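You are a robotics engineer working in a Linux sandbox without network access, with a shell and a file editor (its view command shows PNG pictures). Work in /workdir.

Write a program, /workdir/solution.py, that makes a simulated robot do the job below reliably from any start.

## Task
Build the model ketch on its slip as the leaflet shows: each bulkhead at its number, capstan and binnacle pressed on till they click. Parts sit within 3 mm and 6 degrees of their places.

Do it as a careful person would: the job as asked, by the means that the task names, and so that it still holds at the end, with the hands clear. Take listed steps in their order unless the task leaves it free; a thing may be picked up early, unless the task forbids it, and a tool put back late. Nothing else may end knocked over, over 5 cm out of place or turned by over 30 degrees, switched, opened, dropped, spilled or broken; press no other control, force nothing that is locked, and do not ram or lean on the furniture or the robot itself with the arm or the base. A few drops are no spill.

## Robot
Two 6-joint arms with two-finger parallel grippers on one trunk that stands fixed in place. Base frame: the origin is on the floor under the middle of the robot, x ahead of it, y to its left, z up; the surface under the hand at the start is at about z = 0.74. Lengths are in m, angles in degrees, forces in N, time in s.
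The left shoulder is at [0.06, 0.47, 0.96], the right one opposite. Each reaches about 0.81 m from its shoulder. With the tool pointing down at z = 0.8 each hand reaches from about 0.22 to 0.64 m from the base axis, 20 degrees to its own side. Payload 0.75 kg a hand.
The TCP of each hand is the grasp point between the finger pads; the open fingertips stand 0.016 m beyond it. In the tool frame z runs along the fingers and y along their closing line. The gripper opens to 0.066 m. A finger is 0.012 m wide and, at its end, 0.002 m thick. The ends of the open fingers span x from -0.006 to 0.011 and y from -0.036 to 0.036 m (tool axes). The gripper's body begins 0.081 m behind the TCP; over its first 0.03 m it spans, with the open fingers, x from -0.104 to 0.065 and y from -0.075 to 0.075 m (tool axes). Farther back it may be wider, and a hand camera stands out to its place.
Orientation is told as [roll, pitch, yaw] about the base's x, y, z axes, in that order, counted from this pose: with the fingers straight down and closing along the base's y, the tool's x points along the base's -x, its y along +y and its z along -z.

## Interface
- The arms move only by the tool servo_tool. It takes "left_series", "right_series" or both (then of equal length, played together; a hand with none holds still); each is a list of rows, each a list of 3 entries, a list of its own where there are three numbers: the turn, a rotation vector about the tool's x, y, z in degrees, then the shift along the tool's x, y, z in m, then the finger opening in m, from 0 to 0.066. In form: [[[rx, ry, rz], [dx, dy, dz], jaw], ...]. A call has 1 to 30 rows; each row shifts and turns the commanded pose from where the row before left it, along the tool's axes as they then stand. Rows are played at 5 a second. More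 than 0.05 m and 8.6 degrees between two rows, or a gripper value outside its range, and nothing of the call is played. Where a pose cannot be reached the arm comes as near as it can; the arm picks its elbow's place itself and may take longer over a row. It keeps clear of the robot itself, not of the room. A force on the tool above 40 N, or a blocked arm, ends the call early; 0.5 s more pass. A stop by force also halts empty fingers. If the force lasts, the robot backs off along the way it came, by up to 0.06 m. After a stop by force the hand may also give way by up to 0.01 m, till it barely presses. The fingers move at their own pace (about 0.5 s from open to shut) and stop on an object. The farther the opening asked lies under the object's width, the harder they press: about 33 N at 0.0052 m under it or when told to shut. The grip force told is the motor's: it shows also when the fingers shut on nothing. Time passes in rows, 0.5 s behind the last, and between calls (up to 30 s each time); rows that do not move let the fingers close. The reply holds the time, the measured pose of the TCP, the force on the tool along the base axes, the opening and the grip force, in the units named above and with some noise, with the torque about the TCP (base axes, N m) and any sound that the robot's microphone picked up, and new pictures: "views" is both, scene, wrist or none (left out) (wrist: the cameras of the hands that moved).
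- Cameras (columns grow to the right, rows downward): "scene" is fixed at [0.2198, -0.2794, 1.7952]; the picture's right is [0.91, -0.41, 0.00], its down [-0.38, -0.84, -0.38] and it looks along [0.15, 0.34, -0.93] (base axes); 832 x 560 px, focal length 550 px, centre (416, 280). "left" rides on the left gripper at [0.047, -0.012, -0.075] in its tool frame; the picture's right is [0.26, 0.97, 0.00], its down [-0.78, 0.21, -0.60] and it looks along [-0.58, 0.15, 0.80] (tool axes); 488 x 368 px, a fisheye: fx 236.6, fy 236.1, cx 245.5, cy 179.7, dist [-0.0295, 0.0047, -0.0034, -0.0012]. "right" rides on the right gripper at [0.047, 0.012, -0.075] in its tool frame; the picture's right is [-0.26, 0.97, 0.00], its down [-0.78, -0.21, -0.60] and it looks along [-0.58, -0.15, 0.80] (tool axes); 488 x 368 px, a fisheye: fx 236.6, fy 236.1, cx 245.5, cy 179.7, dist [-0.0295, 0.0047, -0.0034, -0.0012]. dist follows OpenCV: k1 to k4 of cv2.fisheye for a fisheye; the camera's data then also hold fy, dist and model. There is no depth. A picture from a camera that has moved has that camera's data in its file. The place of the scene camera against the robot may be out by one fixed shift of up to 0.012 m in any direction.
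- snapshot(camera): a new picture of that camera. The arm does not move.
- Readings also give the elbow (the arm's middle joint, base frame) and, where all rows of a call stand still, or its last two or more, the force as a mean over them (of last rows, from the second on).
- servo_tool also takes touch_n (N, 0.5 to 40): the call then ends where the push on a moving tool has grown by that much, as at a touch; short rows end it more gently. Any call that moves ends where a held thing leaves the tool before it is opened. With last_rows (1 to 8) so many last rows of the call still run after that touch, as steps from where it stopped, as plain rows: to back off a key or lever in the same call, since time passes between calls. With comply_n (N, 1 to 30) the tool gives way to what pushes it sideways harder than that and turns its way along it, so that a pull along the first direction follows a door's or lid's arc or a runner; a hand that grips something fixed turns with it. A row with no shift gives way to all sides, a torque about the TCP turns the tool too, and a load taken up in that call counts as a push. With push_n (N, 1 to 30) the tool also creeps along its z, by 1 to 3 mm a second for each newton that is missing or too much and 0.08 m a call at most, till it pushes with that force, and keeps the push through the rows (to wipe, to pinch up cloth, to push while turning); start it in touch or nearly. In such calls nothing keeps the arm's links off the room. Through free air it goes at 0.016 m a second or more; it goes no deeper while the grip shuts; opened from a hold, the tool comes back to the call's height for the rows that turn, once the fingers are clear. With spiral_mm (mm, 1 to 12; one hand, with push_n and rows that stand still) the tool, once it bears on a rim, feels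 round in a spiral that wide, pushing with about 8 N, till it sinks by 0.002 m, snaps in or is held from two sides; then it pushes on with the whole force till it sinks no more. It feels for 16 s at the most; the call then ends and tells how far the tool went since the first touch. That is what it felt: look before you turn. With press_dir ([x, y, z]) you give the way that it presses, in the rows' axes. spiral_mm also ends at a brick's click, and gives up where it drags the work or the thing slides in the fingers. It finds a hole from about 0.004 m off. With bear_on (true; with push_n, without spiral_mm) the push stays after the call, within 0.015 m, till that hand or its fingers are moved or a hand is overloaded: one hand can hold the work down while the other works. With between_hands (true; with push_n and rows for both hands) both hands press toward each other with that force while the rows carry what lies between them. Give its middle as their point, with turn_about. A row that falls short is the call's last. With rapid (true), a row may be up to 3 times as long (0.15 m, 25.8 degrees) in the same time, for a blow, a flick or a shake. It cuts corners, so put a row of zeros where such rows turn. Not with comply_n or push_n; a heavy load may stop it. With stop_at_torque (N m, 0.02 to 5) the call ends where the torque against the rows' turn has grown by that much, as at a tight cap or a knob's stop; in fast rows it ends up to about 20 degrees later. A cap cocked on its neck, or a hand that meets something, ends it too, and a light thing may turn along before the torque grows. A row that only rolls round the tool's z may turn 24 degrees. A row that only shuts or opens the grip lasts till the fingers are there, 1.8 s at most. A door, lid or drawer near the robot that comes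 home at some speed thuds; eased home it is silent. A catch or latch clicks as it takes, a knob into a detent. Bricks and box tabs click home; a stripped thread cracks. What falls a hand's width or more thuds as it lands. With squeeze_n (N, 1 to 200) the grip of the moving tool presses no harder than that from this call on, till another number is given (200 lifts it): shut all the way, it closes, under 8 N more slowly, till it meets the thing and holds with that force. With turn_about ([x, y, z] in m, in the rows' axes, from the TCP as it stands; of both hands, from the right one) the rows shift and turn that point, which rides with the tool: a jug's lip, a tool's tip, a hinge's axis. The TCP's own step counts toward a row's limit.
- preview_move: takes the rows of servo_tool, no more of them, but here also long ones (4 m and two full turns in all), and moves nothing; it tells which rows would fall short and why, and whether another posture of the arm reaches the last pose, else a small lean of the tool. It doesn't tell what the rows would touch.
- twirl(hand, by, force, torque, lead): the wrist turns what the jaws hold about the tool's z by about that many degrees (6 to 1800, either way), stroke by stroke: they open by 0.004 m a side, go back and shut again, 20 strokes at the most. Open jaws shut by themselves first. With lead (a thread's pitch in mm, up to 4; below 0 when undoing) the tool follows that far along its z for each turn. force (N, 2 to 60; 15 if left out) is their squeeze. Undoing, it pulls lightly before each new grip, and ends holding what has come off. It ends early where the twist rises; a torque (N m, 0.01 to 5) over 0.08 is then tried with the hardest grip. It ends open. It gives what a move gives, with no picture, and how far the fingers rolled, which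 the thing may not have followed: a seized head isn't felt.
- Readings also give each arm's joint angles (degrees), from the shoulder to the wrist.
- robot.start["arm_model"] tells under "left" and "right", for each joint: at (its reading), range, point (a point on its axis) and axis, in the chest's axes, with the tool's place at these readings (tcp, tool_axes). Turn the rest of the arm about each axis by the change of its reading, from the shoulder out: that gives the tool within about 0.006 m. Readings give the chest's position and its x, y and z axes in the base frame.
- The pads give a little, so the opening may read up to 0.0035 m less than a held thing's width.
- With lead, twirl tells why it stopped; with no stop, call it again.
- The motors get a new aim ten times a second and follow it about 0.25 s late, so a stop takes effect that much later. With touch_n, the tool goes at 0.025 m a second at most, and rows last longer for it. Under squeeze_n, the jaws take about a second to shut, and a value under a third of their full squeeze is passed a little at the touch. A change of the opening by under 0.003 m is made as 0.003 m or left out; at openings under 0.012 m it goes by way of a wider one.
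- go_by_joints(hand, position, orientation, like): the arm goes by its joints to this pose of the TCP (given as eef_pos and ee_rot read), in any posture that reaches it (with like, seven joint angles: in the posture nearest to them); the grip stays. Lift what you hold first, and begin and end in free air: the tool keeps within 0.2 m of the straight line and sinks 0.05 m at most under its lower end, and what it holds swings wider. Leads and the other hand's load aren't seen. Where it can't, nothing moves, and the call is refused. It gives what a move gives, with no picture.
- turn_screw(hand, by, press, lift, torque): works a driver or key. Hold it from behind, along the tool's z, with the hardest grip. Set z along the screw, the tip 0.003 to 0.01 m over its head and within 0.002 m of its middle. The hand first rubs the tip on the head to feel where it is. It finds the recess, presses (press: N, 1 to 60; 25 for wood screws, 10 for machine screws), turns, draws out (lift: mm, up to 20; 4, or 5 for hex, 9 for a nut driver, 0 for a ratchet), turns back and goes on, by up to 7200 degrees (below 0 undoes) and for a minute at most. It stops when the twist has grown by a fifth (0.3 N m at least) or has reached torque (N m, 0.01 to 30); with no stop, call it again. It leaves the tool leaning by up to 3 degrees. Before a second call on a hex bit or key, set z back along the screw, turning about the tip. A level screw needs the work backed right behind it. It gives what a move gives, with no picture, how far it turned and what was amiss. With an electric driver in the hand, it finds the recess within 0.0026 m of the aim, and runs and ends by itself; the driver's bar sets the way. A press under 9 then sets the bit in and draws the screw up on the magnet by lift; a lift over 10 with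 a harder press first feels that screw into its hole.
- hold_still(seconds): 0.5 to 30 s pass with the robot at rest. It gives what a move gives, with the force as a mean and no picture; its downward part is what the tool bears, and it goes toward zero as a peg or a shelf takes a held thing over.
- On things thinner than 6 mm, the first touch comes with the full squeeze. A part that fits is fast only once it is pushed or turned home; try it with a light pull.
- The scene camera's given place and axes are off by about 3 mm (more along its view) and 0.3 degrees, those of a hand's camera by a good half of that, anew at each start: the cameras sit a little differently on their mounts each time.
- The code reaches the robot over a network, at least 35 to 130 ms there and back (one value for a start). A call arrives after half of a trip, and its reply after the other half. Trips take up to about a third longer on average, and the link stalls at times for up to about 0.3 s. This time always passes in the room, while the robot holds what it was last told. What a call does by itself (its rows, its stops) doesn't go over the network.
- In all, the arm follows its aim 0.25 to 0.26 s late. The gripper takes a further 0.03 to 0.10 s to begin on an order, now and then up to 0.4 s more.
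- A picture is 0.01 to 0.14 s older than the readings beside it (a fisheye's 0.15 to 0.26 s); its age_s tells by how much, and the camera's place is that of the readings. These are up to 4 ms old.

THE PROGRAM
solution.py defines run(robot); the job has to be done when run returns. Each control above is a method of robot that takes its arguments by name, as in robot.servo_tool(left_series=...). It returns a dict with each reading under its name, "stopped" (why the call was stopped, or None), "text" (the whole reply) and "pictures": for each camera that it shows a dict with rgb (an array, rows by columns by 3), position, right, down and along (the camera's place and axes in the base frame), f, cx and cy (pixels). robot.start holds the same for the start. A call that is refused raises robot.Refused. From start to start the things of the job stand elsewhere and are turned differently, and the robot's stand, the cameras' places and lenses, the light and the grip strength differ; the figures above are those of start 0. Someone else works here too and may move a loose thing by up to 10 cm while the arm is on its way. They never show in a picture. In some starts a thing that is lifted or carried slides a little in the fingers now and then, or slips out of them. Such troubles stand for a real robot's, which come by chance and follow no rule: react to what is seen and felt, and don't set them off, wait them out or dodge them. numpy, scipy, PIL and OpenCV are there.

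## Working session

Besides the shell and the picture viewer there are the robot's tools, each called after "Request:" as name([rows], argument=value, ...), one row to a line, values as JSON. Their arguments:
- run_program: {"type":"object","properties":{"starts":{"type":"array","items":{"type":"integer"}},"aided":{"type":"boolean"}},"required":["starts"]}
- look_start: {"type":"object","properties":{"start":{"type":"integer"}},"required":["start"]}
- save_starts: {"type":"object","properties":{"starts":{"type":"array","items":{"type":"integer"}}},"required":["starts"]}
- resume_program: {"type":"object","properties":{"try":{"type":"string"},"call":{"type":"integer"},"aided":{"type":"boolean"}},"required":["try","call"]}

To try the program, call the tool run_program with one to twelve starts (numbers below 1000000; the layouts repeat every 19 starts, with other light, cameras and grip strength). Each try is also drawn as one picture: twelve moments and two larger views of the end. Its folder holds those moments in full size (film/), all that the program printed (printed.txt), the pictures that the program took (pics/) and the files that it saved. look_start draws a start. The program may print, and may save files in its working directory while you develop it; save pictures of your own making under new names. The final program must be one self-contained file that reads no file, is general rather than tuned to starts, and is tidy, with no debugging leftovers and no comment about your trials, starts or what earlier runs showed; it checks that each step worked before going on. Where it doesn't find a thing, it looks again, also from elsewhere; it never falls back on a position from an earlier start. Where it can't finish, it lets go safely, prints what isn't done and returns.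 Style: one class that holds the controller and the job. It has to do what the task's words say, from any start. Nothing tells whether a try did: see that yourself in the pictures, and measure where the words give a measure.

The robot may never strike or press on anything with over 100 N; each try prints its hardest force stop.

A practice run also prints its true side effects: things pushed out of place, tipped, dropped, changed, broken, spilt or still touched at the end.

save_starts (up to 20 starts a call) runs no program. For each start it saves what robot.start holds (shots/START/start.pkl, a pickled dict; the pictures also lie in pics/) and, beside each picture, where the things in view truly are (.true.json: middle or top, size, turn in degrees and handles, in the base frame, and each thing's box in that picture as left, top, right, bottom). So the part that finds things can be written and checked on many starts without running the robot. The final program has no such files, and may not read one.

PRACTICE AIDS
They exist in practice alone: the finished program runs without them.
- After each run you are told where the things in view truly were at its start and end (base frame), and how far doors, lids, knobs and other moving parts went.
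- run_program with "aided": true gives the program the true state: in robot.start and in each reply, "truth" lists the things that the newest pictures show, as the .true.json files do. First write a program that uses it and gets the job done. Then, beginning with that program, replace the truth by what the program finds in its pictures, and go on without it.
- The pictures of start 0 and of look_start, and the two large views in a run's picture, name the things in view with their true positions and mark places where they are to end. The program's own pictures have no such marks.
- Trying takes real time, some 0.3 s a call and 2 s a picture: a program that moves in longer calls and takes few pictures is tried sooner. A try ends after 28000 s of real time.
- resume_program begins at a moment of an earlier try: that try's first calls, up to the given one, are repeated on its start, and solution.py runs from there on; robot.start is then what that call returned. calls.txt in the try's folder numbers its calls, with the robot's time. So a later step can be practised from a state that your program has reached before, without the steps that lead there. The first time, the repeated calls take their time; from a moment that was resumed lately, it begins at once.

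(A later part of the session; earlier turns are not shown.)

```bash
cd /workdir; cat src/plan.py
```

```text
    # ------------------------------------------------------------ choosing grasps

    @staticmethod
    def reach_costs(arm, tools, lift, fine=False):
        """How awkward poses of the tool are for the arm, there and lifted; fine work wants a well bent elbow."""
        lifted = tools.copy()
        lifted[..., 2, 3] += lift
        q = solve_joints(arm.shoulder, np.array([tools, lifted])) - arm.errors.sum(0)
        room = joint_room(q).min(0)
        return np.where(room > 0, 2.5 * np.exp(-np.abs(room) / (10 * DEG)) + fine * np.exp(3 - q[0, ..., 2] / (15 * DEG)), np.inf)

    @staticmethod
    def gap_cost(arm, tool, width, obstacles):
        """How tight it is for the open hand to come down to a pose."""
        gap, least = 7 * MM, 1.2 * MM
        for height in (0, 0.015, 0.03, 0.045):
            gap = clearance(hand_bodies(shifted(tool, Z * height), min(width + 0.013, WIDEST)), obstacles, gap, least)
            if gap < least:
                return np.inf
        forearm = arm_frames(arm.shoulder, solve_joints(arm.shoulder, tool)).forearm
        return 1.2 * np.exp(-(gap - least) / (1.5 * MM)) if clearance([(HAND[3], forearm)], obstacles, 0.01) >= 0.01 else np.inf

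    def options(self, thing, at, lift, but=(), fine=False):
        """The grasps of a thing at a pose: how awkward they are (by arm, turn and grasp) and how tight."""
        arms, tools = list(self.arms.values()), at @ thing.grasps.poses
        obstacles = self.obstacles(thing, *but) + [(thing.solid, at)]

        @lru_cache(maxsize=None)
        def tightness(a, turned, k):
            return self.gap_cost(arms[a], tools[turned, k], thing.grasps.widths[k], obstacles)

        return Record(arms=arms, reach=np.array([self.reach_costs(arm, tools, lift, fine) for arm in arms]), tightness=tightness)

    def pick_options(self, part):
        return self.options(part, self.place(part), 0.07)

    def seat_options(self, part):
        return self.options(part, self.seat(part), part.entry + 0.04, fine=True)

    @staticmethod
    def best_turns(options):
        """For each arm and grasp, the cost of its best turn."""
        count, _, grasps = options.reach.shape
        return np.array([[cheapest(options.reach[a, :, k], lambda turned: options.tightness(a, turned, k))[1]
                          for k in range(grasps)] for a in range(count)])

    def seat(self, part):
        """Where a part belongs."""
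        host = self.things[part.host]
        return (self.place(host) if host.host is None or host.parent is self.slip else self.seat(host)) @ part.seat

    def plan_carry(self, part):
        """The arm, turn and grasp that bring a part from where it is to its seat, and what that costs."""
        here, there = self.pick_options(part), self.seat_options(part)
        index, cost = cheapest(here.reach[:, :, None] + there.reach[:, None] + part.grasps.costs,
                               lambda a, t1, t2, k: here.tightness(a, t1, k) + there.tightness(a, t2, k))
        return index and (here.arms[index[0]], index[1], index[3]), cost

    def plan_fit(self, arm, part):
        """The turn in which a held part is best fitted, or None."""
        tools, obstacles = self.seat(part) @ part.turns @ inverse(part.local), self.obstacles()
        index, _ = cheapest(self.reach_costs(arm, tools, part.entry + 0.04, True),
                            lambda turned: self.gap_cost(arm, tools[turned], arm.width, obstacles))
        return index and part.turns[index]

    def on_bench(self, points, margin):
        """Which points lie so far inside the bench's near edge."""
        return apply(inverse(self.place(self.bench)), points)[..., 0] > -0.396 + margin

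    def fit_costs(self, part):
        """For each arm and grasp, how awkward it is to fit a part that is held so."""
        return self.best_turns(self.seat_options(part)) + part.grasps.costs

    def plan_detour(self, arm, part, grip, width):
        """How to go on with a part that cannot be fitted as it is held at grip: a method with its arguments, or None."""
        usable = self.fit_costs(part)
        goal, cost = self.plan_relay(arm, part, grip, width, usable)
        meeting, other_cost = self.plan_handover(arm, part, grip, width, usable[int(arm.name == 'left')])
        if other_cost < cost:
            return self.hand_over, arm, part, *meeting
        return (self.put_down, arm, part, goal) if cost < 20 else None

    def plan_handover(self, giver, part, grip, width, usable):
        """Where to hold out a part, and the turn and grasp with which the other hand takes it; and what that costs."""
        taker, holding = self.other(giver), hand_bodies(grip, min(width + 0.014, WIDEST))
        fingers, costs = part.grasps.poses, np.tile(usable, (len(part.turns), 1))
        for turned, k in zip(*np.nonzero(np.isfinite(costs))):
            way = [hand_bodies(fingers[turned, k] @ pose(-Z * back), min(part.grasps.widths[k] + 0.014, WIDEST)) for back in (0, 0.02, 0.04)]
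            gap = clearance(sum(way, []), holding, 0.012, 3 * MM)
            free = gap > 3 * MM and clearance(sum(way, []), [(part.solid, np.eye(4))], MM, MM) >= MM
            costs[turned, k] += np.exp((5 * MM - gap) / (2 * MM)) if free else np.inf
        turned, k = np.unravel_index(np.argsort(costs, axis=None)[:30], costs.shape)
        random = np.random.default_rng(0)
        holds = np.tile(np.eye(4), (12000, 1, 1))
        holds[:, :3, :3] = Rotation.random(len(holds), random).as_matrix()
        holds[:, :3, 3] = random.uniform((0.26, -0.15, 0.92), (0.46, 0.15, 1.08), (len(holds), 3))
        giving = self.reach_costs(giver, holds @ grip, 0)
        holds, giving = holds[giving < 1.5], giving[giving < 1.5]
        taking = [self.reach_costs(taker, holds[:, None] @ fingers[turned, k] @ pose(-Z * back), 0) for back in (0, 0.09)]
        obstacles = self.obstacles(part)

        def crowding(h, g):
            tools = holds[h] @ grip, holds[h] @ fingers[turned[g], k[g]] @ pose(-Z * 0.09)
            first, second = [self.bodies(arm, solve_joints(arm.shoulder, tool), WIDEST) for arm, tool in zip((giver, taker), tools)]
            return 0 if min(clearance(first + second, obstacles, 0.05), clearance(first, second, 0.05) + 0.01) >= 0.045 else np.inf

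        total = giving[:, None] + np.maximum(*taking) + costs[turned, k]
        index, cost = cheapest(np.where(total < total.min(initial=20) + 1.5, total, np.inf), crowding)
        return index and (holds[index[0]], turned[index[1]], k[index[1]]), cost

    def plan_relay(self, arm, part, grip, width, usable):
        """Where to put down a part that is held at grip, if possible so that it can be taken again in a way that fits;
        and what that costs, which is 20 or more where it cannot."""
        obstacles, table = self.obstacles(part), [(self.bench.solid, self.place(self.bench))]
        spots = [p for x in np.arange(0.22, 0.56, 0.03) for y in np.arange(-0.56, 0.57, 0.04) for p in [np.array([x, y, TABLE])]]
        spots += [apply(self.place(self.board), (x, y, MAT * MM)) for x in (-0.1, -0.05, 0, 0.05) for y in (0, 0.03, 0.06)]
        room = part.solid.radius + 0.02
        ball = solid(lathe([(room / MM, 2), (room / MM, 40)], count=8).blocks, 0.01)
        spots = [p for p in spots if self.on_bench(p, room) and clearance([(ball, pose(p))], obstacles, MM, MM) >= MM]
        spots = np.array([flat_pose(*p, yaw) for p in spots[::len(spots) // 40 + 1] for yaw in np.arange(0, 360, 30) * DEG])
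        places, costs = [], []
        for stance in part.stances if len(spots) else ():
            tools = spots[0] @ stance @ part.grasps.poses
            turned, k = np.nonzero((tools[..., 2, 2] < -0.5) & (np.abs(tools[..., 2, 1]) < 0.2) & np.isfinite(usable).any(0))
            gaps = np.array([self.gap_cost(arm, tools[i, j], part.grasps.widths[j], table) for i, j in zip(turned, k)])
            again = spots[:, None] @ stance @ part.grasps.poses[turned, k]
            onward = [self.reach_costs(a, again, 0.07) + gaps + cost[k] for a, cost in zip(self.arms.values(), usable)]
            places.append(spots @ stance)
            costs.append(self.reach_costs(arm, places[-1] @ grip, 0.07) + np.min(onward, axis=(0, 2), initial=20))
        index, cost = cheapest(np.array(costs), lambda s, k: self.gap_cost(arm, places[s][k] @ grip, width, obstacles))
        return index and places[index[0]][index[1]], cost

    # ------------------------------------------------------------ choosing where a base should stand

    def plan_drag(self, base, goal):
        """The arm and grasp that drag a base to the goal, or None."""
        start, riders = self.place(base), self.riders(base)
        step = difference(goal, start)
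        path = np.array([nudged(start, step * share) for share in np.linspace(0, 1, 5)])
        others = self.obstacles(base, self.bench, *riders)
        gaps = [clearance([(base.solid, T)], others, 0.01) for T in path]
        if min(gaps[1:]) < min(gaps[0], 0.01) - MM:
            return None
        here = self.options(base, start, 0.05)
        there = self.options(base, goal, 0.05, riders)
        along = np.array([self.reach_costs(arm, path[:, None, None] @ base.grasps.poses, 0.05).max(0) for arm in here.arms])
        index, _ = cheapest(along + base.grasps.costs, lambda *index: here.tightness(*index) + there.tightness(*index))
        return index and (here.arms[index[0]], *index[1:])

    def riders(self, base):
        """The things that stand on a base."""
        return [thing for thing in self.known() if thing.parent is base or getattr(thing.parent, 'parent', None) is base]

    def plan_stand(self, base, needs):
        """A better place for a base, or None. Each need is a list of ways to meet it: an arm, poses of the tool in the
        base's frame, their costs and how far they lift. The first need counts the most."""
        start = self.place(base)
        steps = np.array([(x, y, yaw) for x in np.arange(-0.27, 0.1, 0.03) for y in np.arange(-0.16, 0.17, 0.04)
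                          for yaw in np.arange(-60, 61, 15) * DEG]).round(6)
        stands = np.array([nudged(start, np.r_[x, y, 0, 0, 0, yaw]) for x, y, yaw in steps])
        moved = np.linalg.norm(steps * (5, 5, 1), axis=1)
        borne = self.on_bench(stands[:, None, :3, 3] + stands[:, None, :3, 0] * [[-0.12], [0.12]], 0.03).all(1)
        stands, moved = stands[borne | (moved == 0)], moved[borne | (moved == 0)]
        costs = moved + 2.0 * (moved > 0)
        for k, ways in enumerate(needs):
            ways = [np.concatenate([(self.reach_costs(arm, some[:, None] @ tools, lift, base is self.slip) + cost).min(1)
                                    for some in np.array_split(stands, len(stands) // 60 + 1)]) for arm, tools, cost, lift in ways]
            costs += np.min(ways + [np.full(len(stands), 12.0 if k else 100.0)], axis=0)
        index, _ = cheapest(costs, lambda k: 0 if moved[k] == 0 or self.plan_drag(base, stands[k]) else np.inf)
        return stands[index] if moved[index] else None

    def seat_needs(self, part):
        """The ways to reach a part's seat, for plan_stand()."""
        picks = np.minimum(self.best_turns(self.pick_options(part)), 4.0) + part.grasps.costs
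        seat, ways = inverse(self.place(self.slip)) @ self.seat(part), []
        slant = part.grasps.poses[0, :, 2, 2]
        for arm, costs in zip(self.arms.values(), picks):
            order = np.array([k for k in np.argsort(costs) if slant[k] < -0.3])
            order = order[np.unique(part.grasps.poses[0, order, :3, :3].round(2), axis=0, return_index=True)[1]]
            ways.append((arm, (seat @ part.grasps.poses[:, order]).reshape(-1, 4, 4), np.tile(costs[order], len(part.turns)),
                         part.entry + 0.04))
        return ways

    def pick_needs(self, part):
        """The ways to reach a part in the rack, for plan_stand()."""
        downward = part.grasps.poses[0, :, 2, 2] < -0.5
        tools = (part.local @ part.grasps.poses[:, downward]).reshape(-1, 4, 4)
        return [(arm, tools, np.tile(part.grasps.costs[downward], len(part.turns)), 0.07) for arm in self.arms.values()]
```

```bash
cd /workdir; cat src/job.py
```

```text
    # ------------------------------------------------------------ taking and releasing

    def take(self, arm, thing, turned, k):
        """Grip a thing that stands still."""
        thing.local = thing.local @ thing.turns[turned]
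        grip, width = thing.grasps.poses[0, k], thing.grasps.widths[k]
        arm.jaw = WIDEST
        self.travel(arm, shifted(self.place(thing) @ grip, Z * 0.05))
        self.confirm(arm, thing)
        goal = self.place(thing) @ grip
        arm.jaw = min(width + 0.014, WIDEST)
        self.glide(arm, shifted(goal, Z * 0.04), shifted(goal, Z * 0.016), pace=0.008)
        if not self.lower(arm, arm, goal, 0, 7 * MM, 4 * MM, 0.7) and self.height(arm, goal) > 2.5 * MM:
            thing.lost = True
            raise RuntimeError(f'the fingers landed on something by the {thing.name}')
        self.ease(arm)
        self.grip(arm, thing, width)

    def grip(self, arm, thing, width):
        thing.touched, thing.snags = True, 0
        self.set_jaw(arm, 0.0)
        if not -4.5 * MM < arm.width - width < 2.5 * MM:
            thing.lost = True
            raise RuntimeError(f'the fingers missed the {thing.name}')

    def confirm(self, arm, thing):
        """Look whether a thing is still where it was."""
        root, view = self.root(thing), self.snap(arm.camera)
        self.observe(view, *[self.board] * (root.host is not None))
        for shift, angle in ((1.5 * MM, 0.7 * DEG), (8 * MM, 5 * DEG)):
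            self.loosen(root, (shift, shift, 0), (0, 0, angle))
            if self.shows(view, thing) is not False:
                return
        (thing if root is thing or self.shows(view, root) else root).lost = True
        raise RuntimeError(f'the {thing.name} is not where it was')

    def lift(self, arm, part):
        self.hang(part, arm, 1.2 * MM, 1.5 * DEG)
        arm.held, here, part.pressed, part.clicked = part, self.place(arm), False, False
        self.glide(arm, *[shifted(here, Z * height) for height in (0.004, 0.01, 0.018, 0.028, 0.07)], pace=0.014)

    def let_go(self, arm, parent):
        self.ease(arm)
        part, arm.held = arm.held, None
        self.hang(part, parent, 2 * MM, 3 * DEG)
        self.withdraw(arm)

    def withdraw(self, arm, rises=(0.5, 0, 1)):
        """Open the fingers and draw them back the freest way."""
        if arm.jaw == 0:
            self.set_jaw(arm, min(arm.width + 0.014, WIDEST))
        here, obstacles = self.place(arm), self.obstacles() + self.bodies(self.other(arm))
        ways = [unit(Z * share - here[:3, 2] * (1 - share)) for share in rises]
        way = max(ways, key=lambda way: sum(clearance(hand_bodies(shifted(here, way * s), arm.width), obstacles, 0.012)
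                                            for s in (0.008, 0.016, 0.03, 0.05)))
        self.glide(arm, *[shifted(here, way * s) for s in (0.006, 0.016, 0.05)], pace=0.014)

    def put_down(self, arm, part, goal):
        self.travel(arm, shifted(self.tool_for(arm, part, goal), Z * 0.04))
        self.glide(arm, shifted(self.tool_for(arm, part, goal), Z * 0.012))
        self.lower(arm, part, goal, -8 * MM, 6 * MM)
        self.let_go(arm, None)
        part.lost = True

    def hand_over(self, giver, part, hold, turned, k):
        """Hold a part out and take it with the other hand."""
        taker, grip, width = self.other(giver), part.grasps.poses[turned, k], part.grasps.widths[k]
        self.travel(giver, self.tool_for(giver, part, hold))
        taker.jaw = WIDEST
        self.travel(taker, self.place(part) @ grip @ pose(-Z * 0.09))
        self.see_held(giver, part, [self.snap(giver.camera), self.snap(taker.camera)])
        if np.linalg.norm(difference(self.place(part), hold) * (1, 1, 1, 0.1, 0.1, 0.1)) > 0.025:
            raise RuntimeError(f'the {part.name} has shifted in the hand')
        taker.jaw, goal = min(width + 0.014, WIDEST), self.place(part) @ grip
        self.glide(taker, goal @ pose(-Z * 0.05), goal @ pose(-Z * 0.022))
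        for back in (0.014, 0.007, 0):
            self.play(taker, [shifted(taker.aim, 0.8 * difference(goal @ pose(-Z * back), self.place(taker))[:3])], stride=5 * MM)
        self.grip(taker, part, width)
        self.hang(part, taker, 2 * MM, 4 * DEG)
        giver.held, taker.held = None, part
        self.withdraw(giver, (0,))

    def drag(self, base, goal):
        """Slide a base over the bench."""
        arm, turned, k = self.plan_drag(base, goal)
        self.take(arm, base, turned, k)
        grip = inverse(self.place(base)) @ self.place(arm)
        try:
            self.glide(arm, goal @ grip, pace=0.008)
        finally:
            moved = self.place(arm) @ inverse(grip)
            self.put(base, None, flat_pose(*moved[:2, 3], TABLE, yaw_of(moved)), (6 * MM, 6 * MM, 0.4 * MM),
                     (0.1 * DEG, 0.1 * DEG, 4 * DEG))
        self.withdraw(arm)
        self.set_jaw(arm, WIDEST)
        self.confirm(arm, base)

    # ------------------------------------------------------------ fitting a part

    def watch(self, arm, part, tool):
        """Have the other hand's camera look at a held part and at its seat, from another side than the last time."""
        point = self.seat(part)[:3, 3] + Z * (part.entry + 0.015)
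        helper, things = self.other(arm), [self.things[part.host], part]
        avoid = hand_bodies(shifted(tool, Z * part.entry / 2), WIDEST)
        for sights, ranges in ((part.sights, (0.13, 0.18, 0.25)), ((), (0.13, 0.18, 0.25, 0.32, 0.4))):
            q = self.viewpoint(helper, point, things, sights, ranges, avoid, tool[:3, 1])
            if q is not None:
                helper.jaw = WIDEST
                self.travel(helper, q)
                part.sights = [self.sight(helper.camera, point)]
                return

    def see_hull(self, *cameras):
        """Take pictures and measure the hull in them; the slip may have been pushed."""
        views, hull = [self.snap(camera) for camera in cameras], [self.slip] + [self.deck] * (self.deck.parent is self.slip)
        for shift, angle in ((MM, 0.5 * DEG), (8 * MM, 4 * DEG)):
            self.loosen(self.slip, (shift, shift, 0), (0, 0, angle))
            if any([any(self.observe(view, *hull).values()) for view in views]):
                return views
        self.slip.lost = True
        raise RuntimeError('the slip is not where it was')

    def see_held(self, arm, part, views):
        """Measure a held part, which may have slid in the fingers."""
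        self.loosen(part, (1.2 * MM, 0.2 * MM, 1.2 * MM), (0.4 * DEG, 2.5 * DEG, 0.4 * DEG), Z * 0.01)
        fits = [self.measure(view, part) for view in views]
        if any(fit.good for fit in fits) and all(fit.good or fit.count < 20 for fit in fits):
            return
        tool = self.place(arm)
        fit = any_slide(views, part, tool, part.local, self.shapes(part))
        self.put(part, arm, inverse(tool) @ fit.pose if fit.share > 0.45 else part.local, 1.5 * MM, 2.5 * DEG)
        if fit.share <= 0.45 or not any([self.measure(view, part).good for view in views]):
            raise RuntimeError(f'the {part.name} does not show in the hand')

    def fit(self, arm, part, turned):
        """Put a held part into its seat and release it."""
        tool = self.tool_for(arm, part, self.seat(part) @ turned)
        self.travel(arm, shifted(tool, Z * (part.entry + 0.036)))
        self.watch(arm, part, tool)
        for attempt in range(5):
            self.see_held(arm, part, self.see_hull(self.other(arm).camera, arm.camera))
            goal = shifted(self.seat(part) @ turned, aim_off(part.tries))
            error = difference(self.place(part), goal)
            if np.linalg.norm(error[:2]) < 1.3 * MM and np.linalg.norm(error[3:]) < 1.5 * DEG and error[2] < part.entry + 7 * MM:
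                if self.feel_in(arm, part, goal):
                    break
                part.tries += 1
                self.glide(arm, shifted(self.place(arm), Z * (part.entry + 0.012 - self.height(part, goal))))
            elif self.plan_fit(arm, part) is None:
                return
            elif attempt < 4:
                self.close_in(arm, part, goal, part.entry + 3.5 * MM)
        else:
            raise RuntimeError(f'the {part.name} did not go in')
        self.lower(arm, part, goal, 6 * MM, 10 * MM, 8 * MM, 0)
        self.push_home(arm, part, 3)

    def feel_in(self, arm, part, goal):
        """Lower a part until its seat has caught it; where it lands on a rim, rub it round lightly."""
        self.lower(arm, part, goal, part.caught + 0.012, 5.5 * MM, 5 * MM)
        for radius in (2.5 * MM, 4 * MM, None):
            if self.lower(arm, part, goal, part.caught, 5.5 * MM, 2.5 * MM):
                return True
            if radius:
                self.play(arm, [shifted(arm.aim, (x, y, 0)) for x, y in circle(0, 0, radius, 8)] + [arm.aim])
        return False

    def push_home(self, arm, part, force):
        """Push a held part into its seat with about that force, or until it clicks if it has to; then release it."""
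        goal = self.seat(part)
        self.lower(arm, part, goal, -6 * MM, 6 * MM, 4 * MM, 0)
        aim, tool = arm.aim, self.place(arm)
        for _ in range(14 if part.clicks else force // 3):
            if part.clicked or self.reply[arm.name + '_wrist_force'][2] > 34 or self.height(part, goal) < -6 * MM:
                break
            self.press(arm, tool, 3)
        self.play(arm, [shifted(aim, Z * self.height(arm, tool))], rest=0, stride=8 * MM)
        self.let_go(arm, self.things[part.host])
        self.check_seat(part, self.other(arm).camera, arm.camera)

    def push_again(self, arm, part):
        """Push a part that has stuck on its way in; arm is the one that holds it, or None."""
        part.pressed = True
        if arm is None:
            arm = self.seize(part)
            self.hang(part, arm, MM, DEG)
            arm.held = part
        self.push_home(arm, part, 12)

    def check_seat(self, part, *cameras):
        """Measure a released part; it may have sunk home or stayed as it was."""
        host, released, views = self.things[part.host], part.local, self.see_hull(*cameras)
        rise = max(released[2, 3] - part.seat[2, 3], 0) / 2
        home = shifted(part.seat @ self.nearest_turn(part), Z * rise)
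        for local, shift, angle in ((home, (0.6 * MM, 0.6 * MM, rise + 1.5 * MM), DEG), (released, 5 * MM, 8 * DEG)):
            self.put(part, host, local, shift, angle)
            if any([self.measure(view, part).good for view in views]):
                return
        part.lost = True

    def nearest_turn(self, part):
        axes = (inverse(self.seat(part)) @ self.place(part))[:3, :3]
        return max(part.turns, key=lambda turned: np.sum(turned[:3, :3] * axes))

    def misfit(self, part):
        """The step from a part's seat to the part."""
        return difference(self.place(part), self.seat(part) @ self.nearest_turn(part)) * (1, 1, 1, 1, 1, len(part.turns) <= 2)

    def caught(self, part):
        step = self.misfit(part)
        return np.linalg.norm(step[:2]) < 2.5 * MM and step[2] < part.caught and np.linalg.norm(step[3:]) < 6 * DEG

    def seated(self, part):
        if part.lost or self.holder(part):
            return False
        step = self.misfit(part)
        home = part.clicked or not part.clicks or part.pressed and step[2] < 0.7 * MM
        return home and np.linalg.norm(step[:3]) < 2.2 * MM and np.linalg.norm(step[3:]) < 4 * DEG

    def holder(self, part):
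        return next((arm for arm in self.arms.values() if arm.held is part), None)

    # ------------------------------------------------------------ the job

    def make_room(self, part):
        """Draw the rack and the slip within reach for a part and for those that follow it."""
        ahead = self.parts[next(k for k, other in enumerate(self.parts) if other is part):]
        if part.parent is self.rack and not np.isfinite(self.best_turns(self.pick_options(part))).any():
            stand = self.plan_stand(self.rack, [self.pick_needs(other) for other in ahead if other.parent is self.rack])
            if stand is not None:
                self.drag(self.rack, stand)
        group = [other for other in ahead if other.name[:4] == 'bulk' or part.name[:4] != 'bulk']
        stand = self.plan_stand(self.slip, [self.seat_needs(other) for other in group if not other.lost])
        if stand is not None:
            self.drag(self.slip, stand)

    def seize(self, part):
        """Grip a part, if possible in a way that lets it be fitted; tells with which arm."""
        if len(part.turns) > 2 and abs(self.place(part)[2, 2]) < 0.95:
            axes = self.place(part)
            part.local = part.local @ flat_pose(0, 0, 0, np.arctan2(axes[2, 1], axes[2, 0]))
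        plan, cost = self.plan_carry(part)
        if (cost > 3 or part.name in ('bulkhead 1', 'deck')) and not self.caught(part):
            self.make_room(part)
            plan, cost = self.plan_carry(part)
        if cost > 6 and not self.caught(part):
            here, grasps = self.pick_options(part), part.grasps

            @lru_cache(maxsize=None)
            def onward(a, k):
                return 0 if self.plan_detour(here.arms[a], part, grasps.poses[0, k], grasps.widths[k]) else np.inf

            index, detour = cheapest(here.reach + 0.3 * grasps.costs, lambda a, turned, k: (
                np.inf if here.tightness(a, turned, k) == np.inf else here.tightness(a, turned, k) + onward(a, k)))
            if detour + 3 < cost:
                plan = here.arms[index[0]], *index[1:]
        if plan is None:
            raise LookupError(f'no way to take the {part.name}')
        self.take(plan[0], part, *plan[1:])
        return plan[0]

    def set_aside(self, arm):
        """Put down what a hand holds."""
        part = arm.held
        goal, _ = self.plan_relay(arm, part, inverse(part.local), arm.width, self.fit_costs(part))
        if goal is None:
            raise LookupError(f'no place to put down the {part.name}')
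        self.put_down(arm, part, goal)

    def advance(self, part):
        """Do the next thing that brings a part to its seat."""
        lost, arm = [thing for thing in (self.slip, self.rack, part) if thing.lost], self.holder(part)
        if lost:
            self.find(lost[0])
        elif self.caught(part) and (not part.pressed or arm and part.clicked):
            self.push_again(arm, part)
        elif arm is None:
            self.lift(self.seize(part), part)
        elif part.snags >= 3:
            self.set_aside(arm)
        elif (turned := self.plan_fit(arm, part)) is not None:
            self.fit(arm, part, turned)
        elif detour := self.plan_detour(arm, part, inverse(part.local), arm.width):
            detour[0](*detour[1:])
        else:
            self.set_aside(arm)

    def recover(self):
        """After a step that failed: note what was dropped, and bring empty hands clear."""
        for arm in self.arms.values():
            if arm.held and arm.width < 2 * MM:
                self.put(arm.held, None, pose((*self.middle(arm.held)[:2], TABLE)), 0.05, 30 * DEG)
                arm.held.lost, arm.held = True, None
            self.ease(arm)
            if not arm.held and clearance(self.bodies(arm), self.obstacles() + self.bodies(self.other(arm)), 0.015) < 0.015:
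                self.withdraw(arm)

    def mount(self, part):
        """Bring a part to its seat, whatever goes wrong on the way; tells whether it is there."""
        patience, failed = 30, False
        while patience > 0 and not self.seated(part):
            patience -= 1
            try:
                if failed:
                    self.recover()
                self.advance(part)
                failed = False
            except (RuntimeError, LookupError, self.robot.Refused) as trouble:
                print(f'{part.name}: {trouble}')
                patience -= 12 if isinstance(trouble, LookupError) else 1
                part.snags, failed = part.snags + 1, True
        return self.seated(part)
```

```bash
cd /workdir; cat src/move.py src/arm.py
```

```text
    # ------------------------------------------------------------ moving
    # The joints have friction, so each trails the motors' aim by a lead that depends on the way it last moved.

    def other(self, arm):
        return self.arms['left' if arm.name == 'right' else 'right']

    def play(self, arm, aims, rest=1, stride=0.045, **options):
        """Lead the motors' aim through these poses, then let the arm come to rest."""
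        rows, jaw = [], float(np.clip(arm.jaw, 0, WIDEST))
        for aim in aims:
            step = difference(aim, arm.aim)
            count = int(max(np.linalg.norm(step[:3]) / stride, np.linalg.norm(step[3:]) / (8 * DEG))) + 1
            for _ in range(count):
                shift, angle = (step / count).reshape(2, 3) @ arm.aim[:3, :3]
                rows.append([(angle / DEG).tolist(), shift.tolist(), jaw])
                arm.aim = nudged(arm.aim, step / count)
        rows += [[[0, 0, 0], [0, 0, 0], jaw]] * rest
        for first in range(0, len(rows), 30):
            self.read(self.robot.servo_tool(**{arm.name + '_series': rows[first:first + 30]}, **options))
            if self.reply['stopped'] or 'out of reach' in self.reply['text']:
                arm.aim, arm.synced = arm_frames(arm.shoulder, arm.q).tool, False
                raise RuntimeError(f"the {arm.name} arm stopped short: {self.reply['stopped'] or 'out of reach'}")

    def sync(self, arm):
        """Rows are steps from the motors' aim, which a move by joints makes known."""
        if not arm.synced:
            arm.aim, arm.synced = arm_frames(arm.shoulder, arm.q + joint_leads(arm.q)[0] / 2).tool, True
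            angles = Rotation.from_matrix(arm.aim[:3, :3] @ FINGERS_DOWN).as_euler('xyz', degrees=True)
            self.read(self.robot.go_by_joints(hand=arm.name, position=arm.aim[:3, 3].tolist(), orientation=angles.tolist(),
                                              like=list(self.reply[arm.name + '_joint angles'])))

    def follow(self, arm, path, **options):
        """Move through true joint angles, with the leads that the joints need."""
        here, lead, aims = self.joints(arm), solve_joints(arm.shoulder, arm.aim) - arm.q, []
        for q in path:
            lead, here = np.clip(lead + 8 * (q - here), *joint_leads(q)), q
            aims.append(arm_frames(arm.shoulder, q - arm.errors.sum(0) + lead).tool)
        self.play(arm, aims, **options)

    def glide(self, arm, *goals, pace=0.012, **options):
        """Move the tool along straight lines, by pace in each row."""
        here, path = self.place(arm), []
        for goal in goals:
            step = difference(goal, here)
            count = int((np.linalg.norm(step[:3]) + 0.15 * np.linalg.norm(step[3:])) / pace) + 1
            path += [nudged(here, step * k / count) for k in range(1, count + 1)] + [goal]
            here = goal
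        self.follow(arm, solve_joints(arm.shoulder, np.array(path)), **options)

    def set_jaw(self, arm, opening, **options):
        if opening != arm.jaw:
            arm.jaw = opening
            self.play(arm, [], rest=2, **options)

    def bodies(self, arm, q=None, opening=None):
        """The hand, the arm and what the hand holds, as (solid, pose)."""
        frames = arm_frames(arm.shoulder, self.joints(arm) if q is None else q)
        held = [(arm.held.solid, frames.tool @ arm.held.local)] if arm.held else []
        links = [(HAND[3], frames.forearm), (UPPER_ARM, frames.upper)]
        return hand_bodies(frames.tool, arm.width if opening is None else opening) + links + held

    def obstacles(self, *but):
        """The room and the things that no hand holds."""
        held = [arm.held for arm in self.arms.values()]
        fixed = [STAND] + [UNSEEN] * (not self.board.known)
        return [(thing.solid, self.place(thing)) for thing in self.known(*but, *held)] + [(body, np.eye(4)) for body in fixed]

    def raised(self, arm, q, shift):
        """The posture with the tool shifted, and drawn in as far as it takes to stay within reach."""
        tool = shifted(arm_frames(arm.shoulder, q).tool, shift)
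        inward = -np.array([np.cos(q[0]), np.sin(q[0]), 0])
        postures = solve_joints(arm.shoulder, np.array([shifted(tool, inward * k * 0.02) for k in range(8)]))
        return np.clip(postures[np.argmax(joint_room(postures) > 0)], JOINT_LOW, JOINT_HIGH)

    def find_route(self, arm, end, obstacles, margin=0.022):
        """Postures to pass on the way to the end, with straight moves of the joints between them."""
        start = self.joints(arm)
        tight = [(q, clearance(self.bodies(arm, q), obstacles, margin)) for q in (start, end)]
        tight = [(q, gap) for q, gap in tight if gap < margin]

        def free(q):
            need = min([margin] + [gap - 2 * MM + 0.2 * sweep(arm.shoulder, q, near) for near, gap in tight])
            return clearance(self.bodies(arm, q), obstacles, margin, need) >= need

        def ways_out(q):
            back = -arm_frames(arm.shoulder, q).tool[:3, 2]
            shifts = [Z * 0.04, Z * 0.09, Z * 0.16, Z * 0.24, back * 0.07, back * 0.14, back * 0.1 + Z * 0.1]
            return [self.raised(arm, q, shift) for shift in shifts] + [np.r_[q[0], folded[1:5], q[5]] for folded in (REST, UPRIGHT)]

        @lru_cache(maxsize=None)
        def length(a, b):
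            return sweep(arm.shoulder, stops[a], stops[b])

        @lru_cache(maxsize=None)
        def passable(a, b):
            shares = np.linspace(1, 0, int(length(a, b) / 0.02) + 2, endpoint=False)
            return all(free(stops[a] + share * (stops[b] - stops[a])) for k in (0, 2, 1, 3) for share in shares[k::4])

        stops = [start, *ways_out(start), *ways_out(end), end]
        last, half = len(stops) - 1, len(stops) // 2
        routes = [sorted({0, a, b, last}) for a in range(half) for b in range(half, last + 1)]
        for route in sorted(routes, key=lambda route: sum(map(length, route, route[1:])) + 0.03 * len(route)):
            if all(map(passable, route, route[1:])):
                return [stops[k] for k in route[1:]]
        return None

    def travel(self, arm, goal):
        """Bring the arm to a posture, or its tool to a pose, keeping clear of everything."""
        self.sync(arm)
        end, other = goal if goal.ndim == 1 else solve_joints(arm.shoulder, goal), self.other(arm)
        route = None
        if clearance(self.bodies(arm, end), self.bodies(other), 0.03) >= 0.03:
            route = self.find_route(arm, end, self.obstacles() + self.bodies(other))
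        if route is None and not self.resting(other) and goal is not REST:
            self.rest(other)
            route = self.find_route(arm, end, self.obstacles() + self.bodies(other))
        if route is None:
            route = self.find_route(arm, end, self.obstacles() + self.bodies(other), 0.008)
        if route is None:
            raise RuntimeError(f'no free way for the {arm.name} arm')
        here, path = self.joints(arm), []
        for q in route:
            count = int(max(sweep(arm.shoulder, here, q) / 0.045, np.linalg.norm(q - here) / (7 * DEG))) + 2
            path += list(np.linspace(here, q, count + 1)[1:]) + [q]
            here = q
        self.follow(arm, path)

    def resting(self, arm):
        return np.abs(self.joints(arm) - REST).max() < 8 * DEG

    def rest(self, arm):
        if not self.resting(arm):
            self.travel(arm, REST)

    # ------------------------------------------------------------ fine moves
    # They come in from above and from one side, so that no joint has to turn back through its friction.

    def tool_for(self, arm, node, goal):
        """The pose of the tool that brings the node, which is the arm or rides on it, to the goal."""
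        return goal if node is arm else goal @ inverse(node.local)

    def drifts(self, arm):
        """The outward direction, and how far the wrist goes that way for its descent when only the shoulder, or only
        the elbow, bends."""
        q = self.joints(arm)
        points, outward = arm_frames(arm.shoulder, q).points, np.array([np.cos(q[0]), np.sin(q[0]), 0])
        return outward, *[(points[4] - point)[2] / ((points[4] - point) @ outward) for point in points[1:3]]

    def close_in(self, arm, node, goal, height, angle=0.6 * DEG):
        """Bring the node to the given height over the goal."""
        tool = self.tool_for(arm, node, goal)
        outward, shoulder, elbow = self.drifts(arm)
        slope = -outward * (max((shoulder + elbow) / 2, -0.3) if shoulder > 0.03 else 0.3) - 0.3 * np.cross(Z, outward)
        self.glide(arm, shifted(tool, Z * (height + 0.034) + slope * 0.027), shifted(tool, Z * (height + 0.02) + slope * 0.014))
        for _ in range(3):
            error = difference(tool, self.place(arm))[3:]
            if np.linalg.norm(error) < angle:
                break
            self.play(arm, [nudged(arm.aim, np.r_[0, 0, 0, error])])
        while self.height(node, goal) > height + 0.4 * MM:
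            left = self.height(node, goal) - height
            step = min(left, 3.5 * MM if left > 7 * MM else 2.5 * MM)
            self.step_down(arm, node, shifted(goal, slope * max(left - step - 4 * MM, 0)), step)
            if self.lag(arm) > 7 * MM:
                raise RuntimeError(f'the {arm.name} hand met something on its way down')

    def height(self, node, goal):
        return self.place(node)[2, 3] - goal[2, 3]

    @staticmethod
    def lag(arm):
        """How far the arm is held back from going down; it pushes with about 1 N for each mm."""
        free = arm_frames(arm.shoulder, arm.q + np.r_[0, joint_leads(arm.q)[1][1], -0.4 * DEG, 0, 0, 0]).tool
        return free[2, 3] - arm.aim[2, 3]

    def step_down(self, arm, node, goal, step, gain=0.8):
        """One step down that also steers the node over the goal."""
        miss = gain * (goal[:3, 3] - self.place(node)[:3, 3]) * (1, 1, 0)
        outward, _, elbow = self.drifts(arm)
        miss += outward * max(min(elbow, 0) * step - miss @ outward, 0)
        self.play(arm, [shifted(arm.aim, miss - Z * step)], rest=0, stride=5 * MM)

    def lower(self, arm, node, goal, height, push, step=3 * MM, gain=0.6):
        """Go down to a height over the goal, unless the arm is held back by push; tells whether it got there."""
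        while self.height(node, goal) > height + 0.4 * MM:
            if self.lag(arm) > push:
                return False
            self.step_down(arm, node, goal, min(step, self.height(node, goal) - height + 0.4 * MM), gain)
        return True

    def press(self, arm, tool, force):
        """Add to the push straight down. Each joint is led by as much as it will give, and the tool is kept over its pose."""
        frames = arm_frames(arm.shoulder, self.joints(arm))
        motions = np.c_[np.cross(frames.axes, frames.tool[:3, 3] - frames.points), frames.axes]
        miss = difference(tool, frames.tool) * (1, 1, 0, 1, 1, 1)
        self.play(arm, [nudged(arm.aim, 0.5 * miss - force * (motions[:, 2] / STIFFNESS) @ motions)], rest=0, stride=8 * MM)

    def ease(self, arm):
        """Stop pushing down."""
        if self.lag(arm) > 3 * MM:
            self.play(arm, [shifted(arm.aim, Z * (self.lag(arm) - 2 * MM))], rest=0, stride=8 * MM)

    # ------------------------------------------------------------ choosing where to look from

    def viewpoint(self, arm, point, things, sights=(), ranges=(0.13, 0.18, 0.25), avoid=(), along=np.zeros(3)):
        """A posture from which the arm's camera sees much of the things at the point; if it can, it looks along the
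        given line and far from the earlier sights. None if there is no such posture."""
        lens, mount, other = arm.camera.lens, arm.camera.local, self.other(arm)
        azimuth, rise, reach = (v.ravel() for v in np.meshgrid(np.arange(0, 360, 20) * DEG, np.radians([18, 33, 50, 70]), ranges))
        sight = -np.c_[np.cos(azimuth) * np.cos(rise), np.sin(azimuth) * np.cos(rise), np.sin(rise)]
        ahead = unit(Z * 0.17 - mount[:3, 3])
        own = np.array([unit(np.cross(Y, ahead)), np.cross(ahead, unit(np.cross(Y, ahead))), ahead])
        level = unit(np.cross(Z, sight))
        roll = np.arange(8)[:, None, None] * np.pi / 4
        first = np.cos(roll) * level + np.sin(roll) * np.cross(sight, level)
        tools = np.tile(np.eye(4), (8, len(sight), 1, 1))
        tools[..., :3, :3] = np.stack([first, np.cross(sight, first), np.broadcast_to(sight, first.shape)], -1) @ own
        tools[..., :3, 3] = point - sight * reach[:, None] - tools[..., :3, :3] @ mount[:3, 3]
        q = solve_joints(arm.shoulder, tools)
        cost = 0.15 * np.linalg.norm(q - self.joints(arm), axis=-1) + sum(2.5 * (sight @ s) ** 2 for s in sights)
        cost -= 2 * np.minimum(np.abs(sight @ along), 0.75) + np.minimum(np.sin(rise), 0.7)
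        fresh = (sight @ np.reshape(sights, (-1, 3)).T < 0.88).all(1)
        cost = np.where((joint_room(q - arm.errors.sum(0)) > 4 * DEG) & fresh, cost, np.inf)
        obstacles = self.obstacles() + self.bodies(other) + list(avoid)
        options = []
        for k in np.argsort(cost.min(0) + np.log(reach)):
            rolls = (r for r in np.argsort(cost[:, k]) if np.isfinite(cost[r, k]))
            r = next((r for r in rolls if clearance(self.bodies(arm, q[r, k], WIDEST), obstacles, 0.03, 0.03) >= 0.03), None)
            if r is not None:
                lens.pose = tools[r, k] @ mount
                lens.screens = [(hand_screen(WIDEST, True), tools[r, k]), *self.screens(other)]
                worth = 0.0 if things else -np.log(reach[k])
                for thing in things:
                    place = self.place(thing)
                    edges = edge_points(lens, thing.shape, place, self.shapes(thing), 6)
                    near = np.exp(-(np.linalg.norm(apply(place, edges.points) - point, axis=1) / 0.08) ** 2)
                    worth += np.log(near.sum() + 1)
                options.append((cost[r, k] - worth, r, k))
                if len(options) == 20:
                    break
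        return q[min(options)[1:]] if options else None

    def sight(self, camera, point):
        return unit(point - self.place(camera)[:3, 3])

    def middle(self, thing):
        return apply(self.place(thing), thing.solid.centre)


# ---------------------------------------------------------------- arms
# Six joints, counted as on the right arm. Lengths of the hand's parts are in mm, h running back from the TCP.

JOINT_AXES = (Z, Y, Y, Z, Y, Z)
LINKS = np.array([(0, 0, 0), (0.05955, 0, 0.3), (0, 0, 0.3), (0, 0, 0), (0, 0, 0), (0, 0, 0.1997)])
JOINT_LOW, JOINT_HIGH = np.array([(-120, -50, 27, -150, 14, -168), (120, 68, 150, 150, 120, 168)]) * DEG
STIFFNESS = np.array([43, 265, 227, 10.4, 37, 10.4])
REST = np.array([0, -32, 120, 0, 85, 0]) * DEG
UPRIGHT = np.array([0, -14, 105, 0, 85, 0]) * DEG
WIDEST = 0.066
FINGERTIP = 17 * MM
FINGERS_DOWN = np.diag([-1.0, 1.0, -1.0])


def arm_frames(shoulder, q):
    """A point on each joint's axis, the axes, and the poses of the upper arm, the forearm and the tool."""
    place, axes, links = shoulder, np.eye(3), []
    for angle, axis, link in zip(q, JOINT_AXES, LINKS):
        axes = axes @ turn(axis * angle)
        links.append(pose(place, axes))
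        place = place + axes @ link
    return Record(points=np.array([T[:3, 3] for T in links]), upper=links[1], forearm=links[3], tool=pose(place, axes),
                  axes=np.array([T[:3, :3] @ axis for T, axis in zip(links, JOINT_AXES)]))


def solve_joints(shoulder, tools):
    """The joint angles for poses of the tool, elbow up; the arm is stretched toward a pose that is too far."""
    x, y, z = np.moveaxis(tools[..., :3, 3] - tools[..., :3, :3] @ LINKS[5] - shoulder, -1, 0)
    upper, fore, crook = np.linalg.norm(LINKS[1]), LINKS[2, 2], np.arctan2(LINKS[1, 0], LINKS[1, 2])
    span = np.clip(np.sqrt(x * x + y * y + z * z), 0.05, upper + fore - 1e-6)
    waist = np.arctan2(y, x)
    lean = np.arctan2(np.hypot(x, y), z) - crook - np.arccos((upper ** 2 + span ** 2 - fore ** 2) / (2 * upper * span))
    elbow = crook + np.arccos((span ** 2 - upper ** 2 - fore ** 2) / (2 * upper * fore))
    a, b, c = np.moveaxis(tools[..., :3, :3], (-2, -1), (0, 1))
    a, b = np.cos(waist) * a + np.sin(waist) * b, np.cos(waist) * b - np.sin(waist) * a
    a, c = np.cos(lean + elbow) * a - np.sin(lean + elbow) * c, np.cos(lean + elbow) * c + np.sin(lean + elbow) * a
    return np.stack([waist, lean, elbow, np.arctan2(b[2], a[2]), np.arccos(np.clip(c[2], -1, 1)),
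                     np.arctan2(c[1], -c[0])], -1)


def joint_room(q):
    """How far the joints are from the ends of their working range."""
    return np.minimum(q - JOINT_LOW, JOINT_HIGH - q).min(-1)


def sweep(shoulder, q0, q1):
    """Roughly how far the hand's parts travel between two postures."""
    step = np.abs(q1 - q0)
    tools = [arm_frames(shoulder, q).tool[:3, 3] for q in (q0, (q0 + q1) / 2, q1)]
    return np.linalg.norm(np.diff(tools, axis=0), axis=1).sum() + 0.15 * np.linalg.norm(step)


def joint_leads(q):
    """How far the motors' aim has to lie beyond the joints for them to move down and up their range."""
    heavy = np.sin(max(q[1], 0))
    return (np.array([-0.12, -1.7 - 1.7 * heavy, -0.7, -0.15, -0.15, -0.15]) * DEG,
            np.array([0.15, -0.05 - 0.4 * heavy, -0.05, 0.15, 0.15, 0.15]) * DEG)


def read_pose(place, angles):
    return pose(place, Rotation.from_euler('xyz', angles, degrees=True).as_matrix() @ FINGERS_DOWN)


def hand_blocks(opening):
    """Convex blocks that cover the fingers and the gripper's body, in the tool's frame."""
    def hull(*sections):
        return np.array([(x, y, -h) for h, xs, ys in sections for x in xs for y in ys], float)

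    finger = [hull((-17.5, (-4, 7), (0, 2.5)), (0, (-10, 10), (0, 9.5)), (30, (-24, 15), (3, 25)), (46, (-29, 17), (5, 30))),
              hull((31, (10, 17), (4, 30)), (39, (10, 27), (4, 30)), (50, (10, 27), (4, 30)), (57, (10, 22), (4, 30))),
              hull((46, (-29, 22), (5, 31)), (76, (-21, 21), (5, 31)))]
    fingers = [(points + Y * opening / 2 / MM) * (1, side, 1) for points in finger for side in (-1, 1)]
    body = [hull((near, xs, (-half, half)), (far, xs, (-half, half))) for near, far, xs, half in (
        (71, 100, (-37, 25), 75), (68, 100, (25, 66), 36), (100, 135, (-37, 25), 37), (83, 130, (-104, -35), 25),
        (135, 230, (-35, 35), 35))]
    return fingers + body


JOINT_OFFSETS = np.array([1.2, 1.0, 1.0, 3.0, 2.0, 3.0]) * DEG
JOINT_WOBBLE = np.array([0.06, 0.08, 0.1, 0.2, 0.2, 0.2]) * DEG
MODEL_ERROR = np.r_[np.full(3, 0.12 * MM), np.full(3, 0.08 * DEG)]


@lru_cache(maxsize=64)
def hand_screen(opening, own):
    """What a hand hides from its own camera, or from another."""
    blocks = hand_blocks(opening)[:7] if own else hand_blocks(opening)
    margin = 1.5 if own else 3.0
    corners = margin * np.array([(x, y, z) for x in (-1, 1) for y in (-1, 1) for z in (-1, 1)])
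    return join(*[screen((points[:, None] + corners).reshape(-1, 3)) for points in blocks])


def hand_solids():
    blocks = [block(points) for points in hand_blocks(0)]
    return solid(blocks[0:6:2]), solid(blocks[1:6:2]), solid(blocks[6:], 8 * MM), solid(FOREARM.blocks, 12 * MM)


FOREARM = box(-36, 36, -36, 36, -330, 30)
HAND = hand_solids()
UPPER_ARM = solid(box(-22, 85, -50, 50, 170, 325).blocks, 20 * MM)
STAND = solid(join(box(-230, 185, -610, 610, 700, 850), *[box(-60, 165, y - 105, y + 105, 850, 890) for y in (-470, 470)]).blocks, 12 * MM)
UNSEEN = solid(join(box(150, 1000, -800, 800, 700, 950), box(-300, 1000, 635, 700, 700, 1500)).blocks, 0.05)


def hand_bodies(tool, opening):
    """The fingers and the gripper's body as (solid, pose)."""
    side = tool[:3, 1] * opening / 2
    return [(HAND[0], shifted(tool, -side)), (HAND[1], shifted(tool, side)), (HAND[2], tool)]
```

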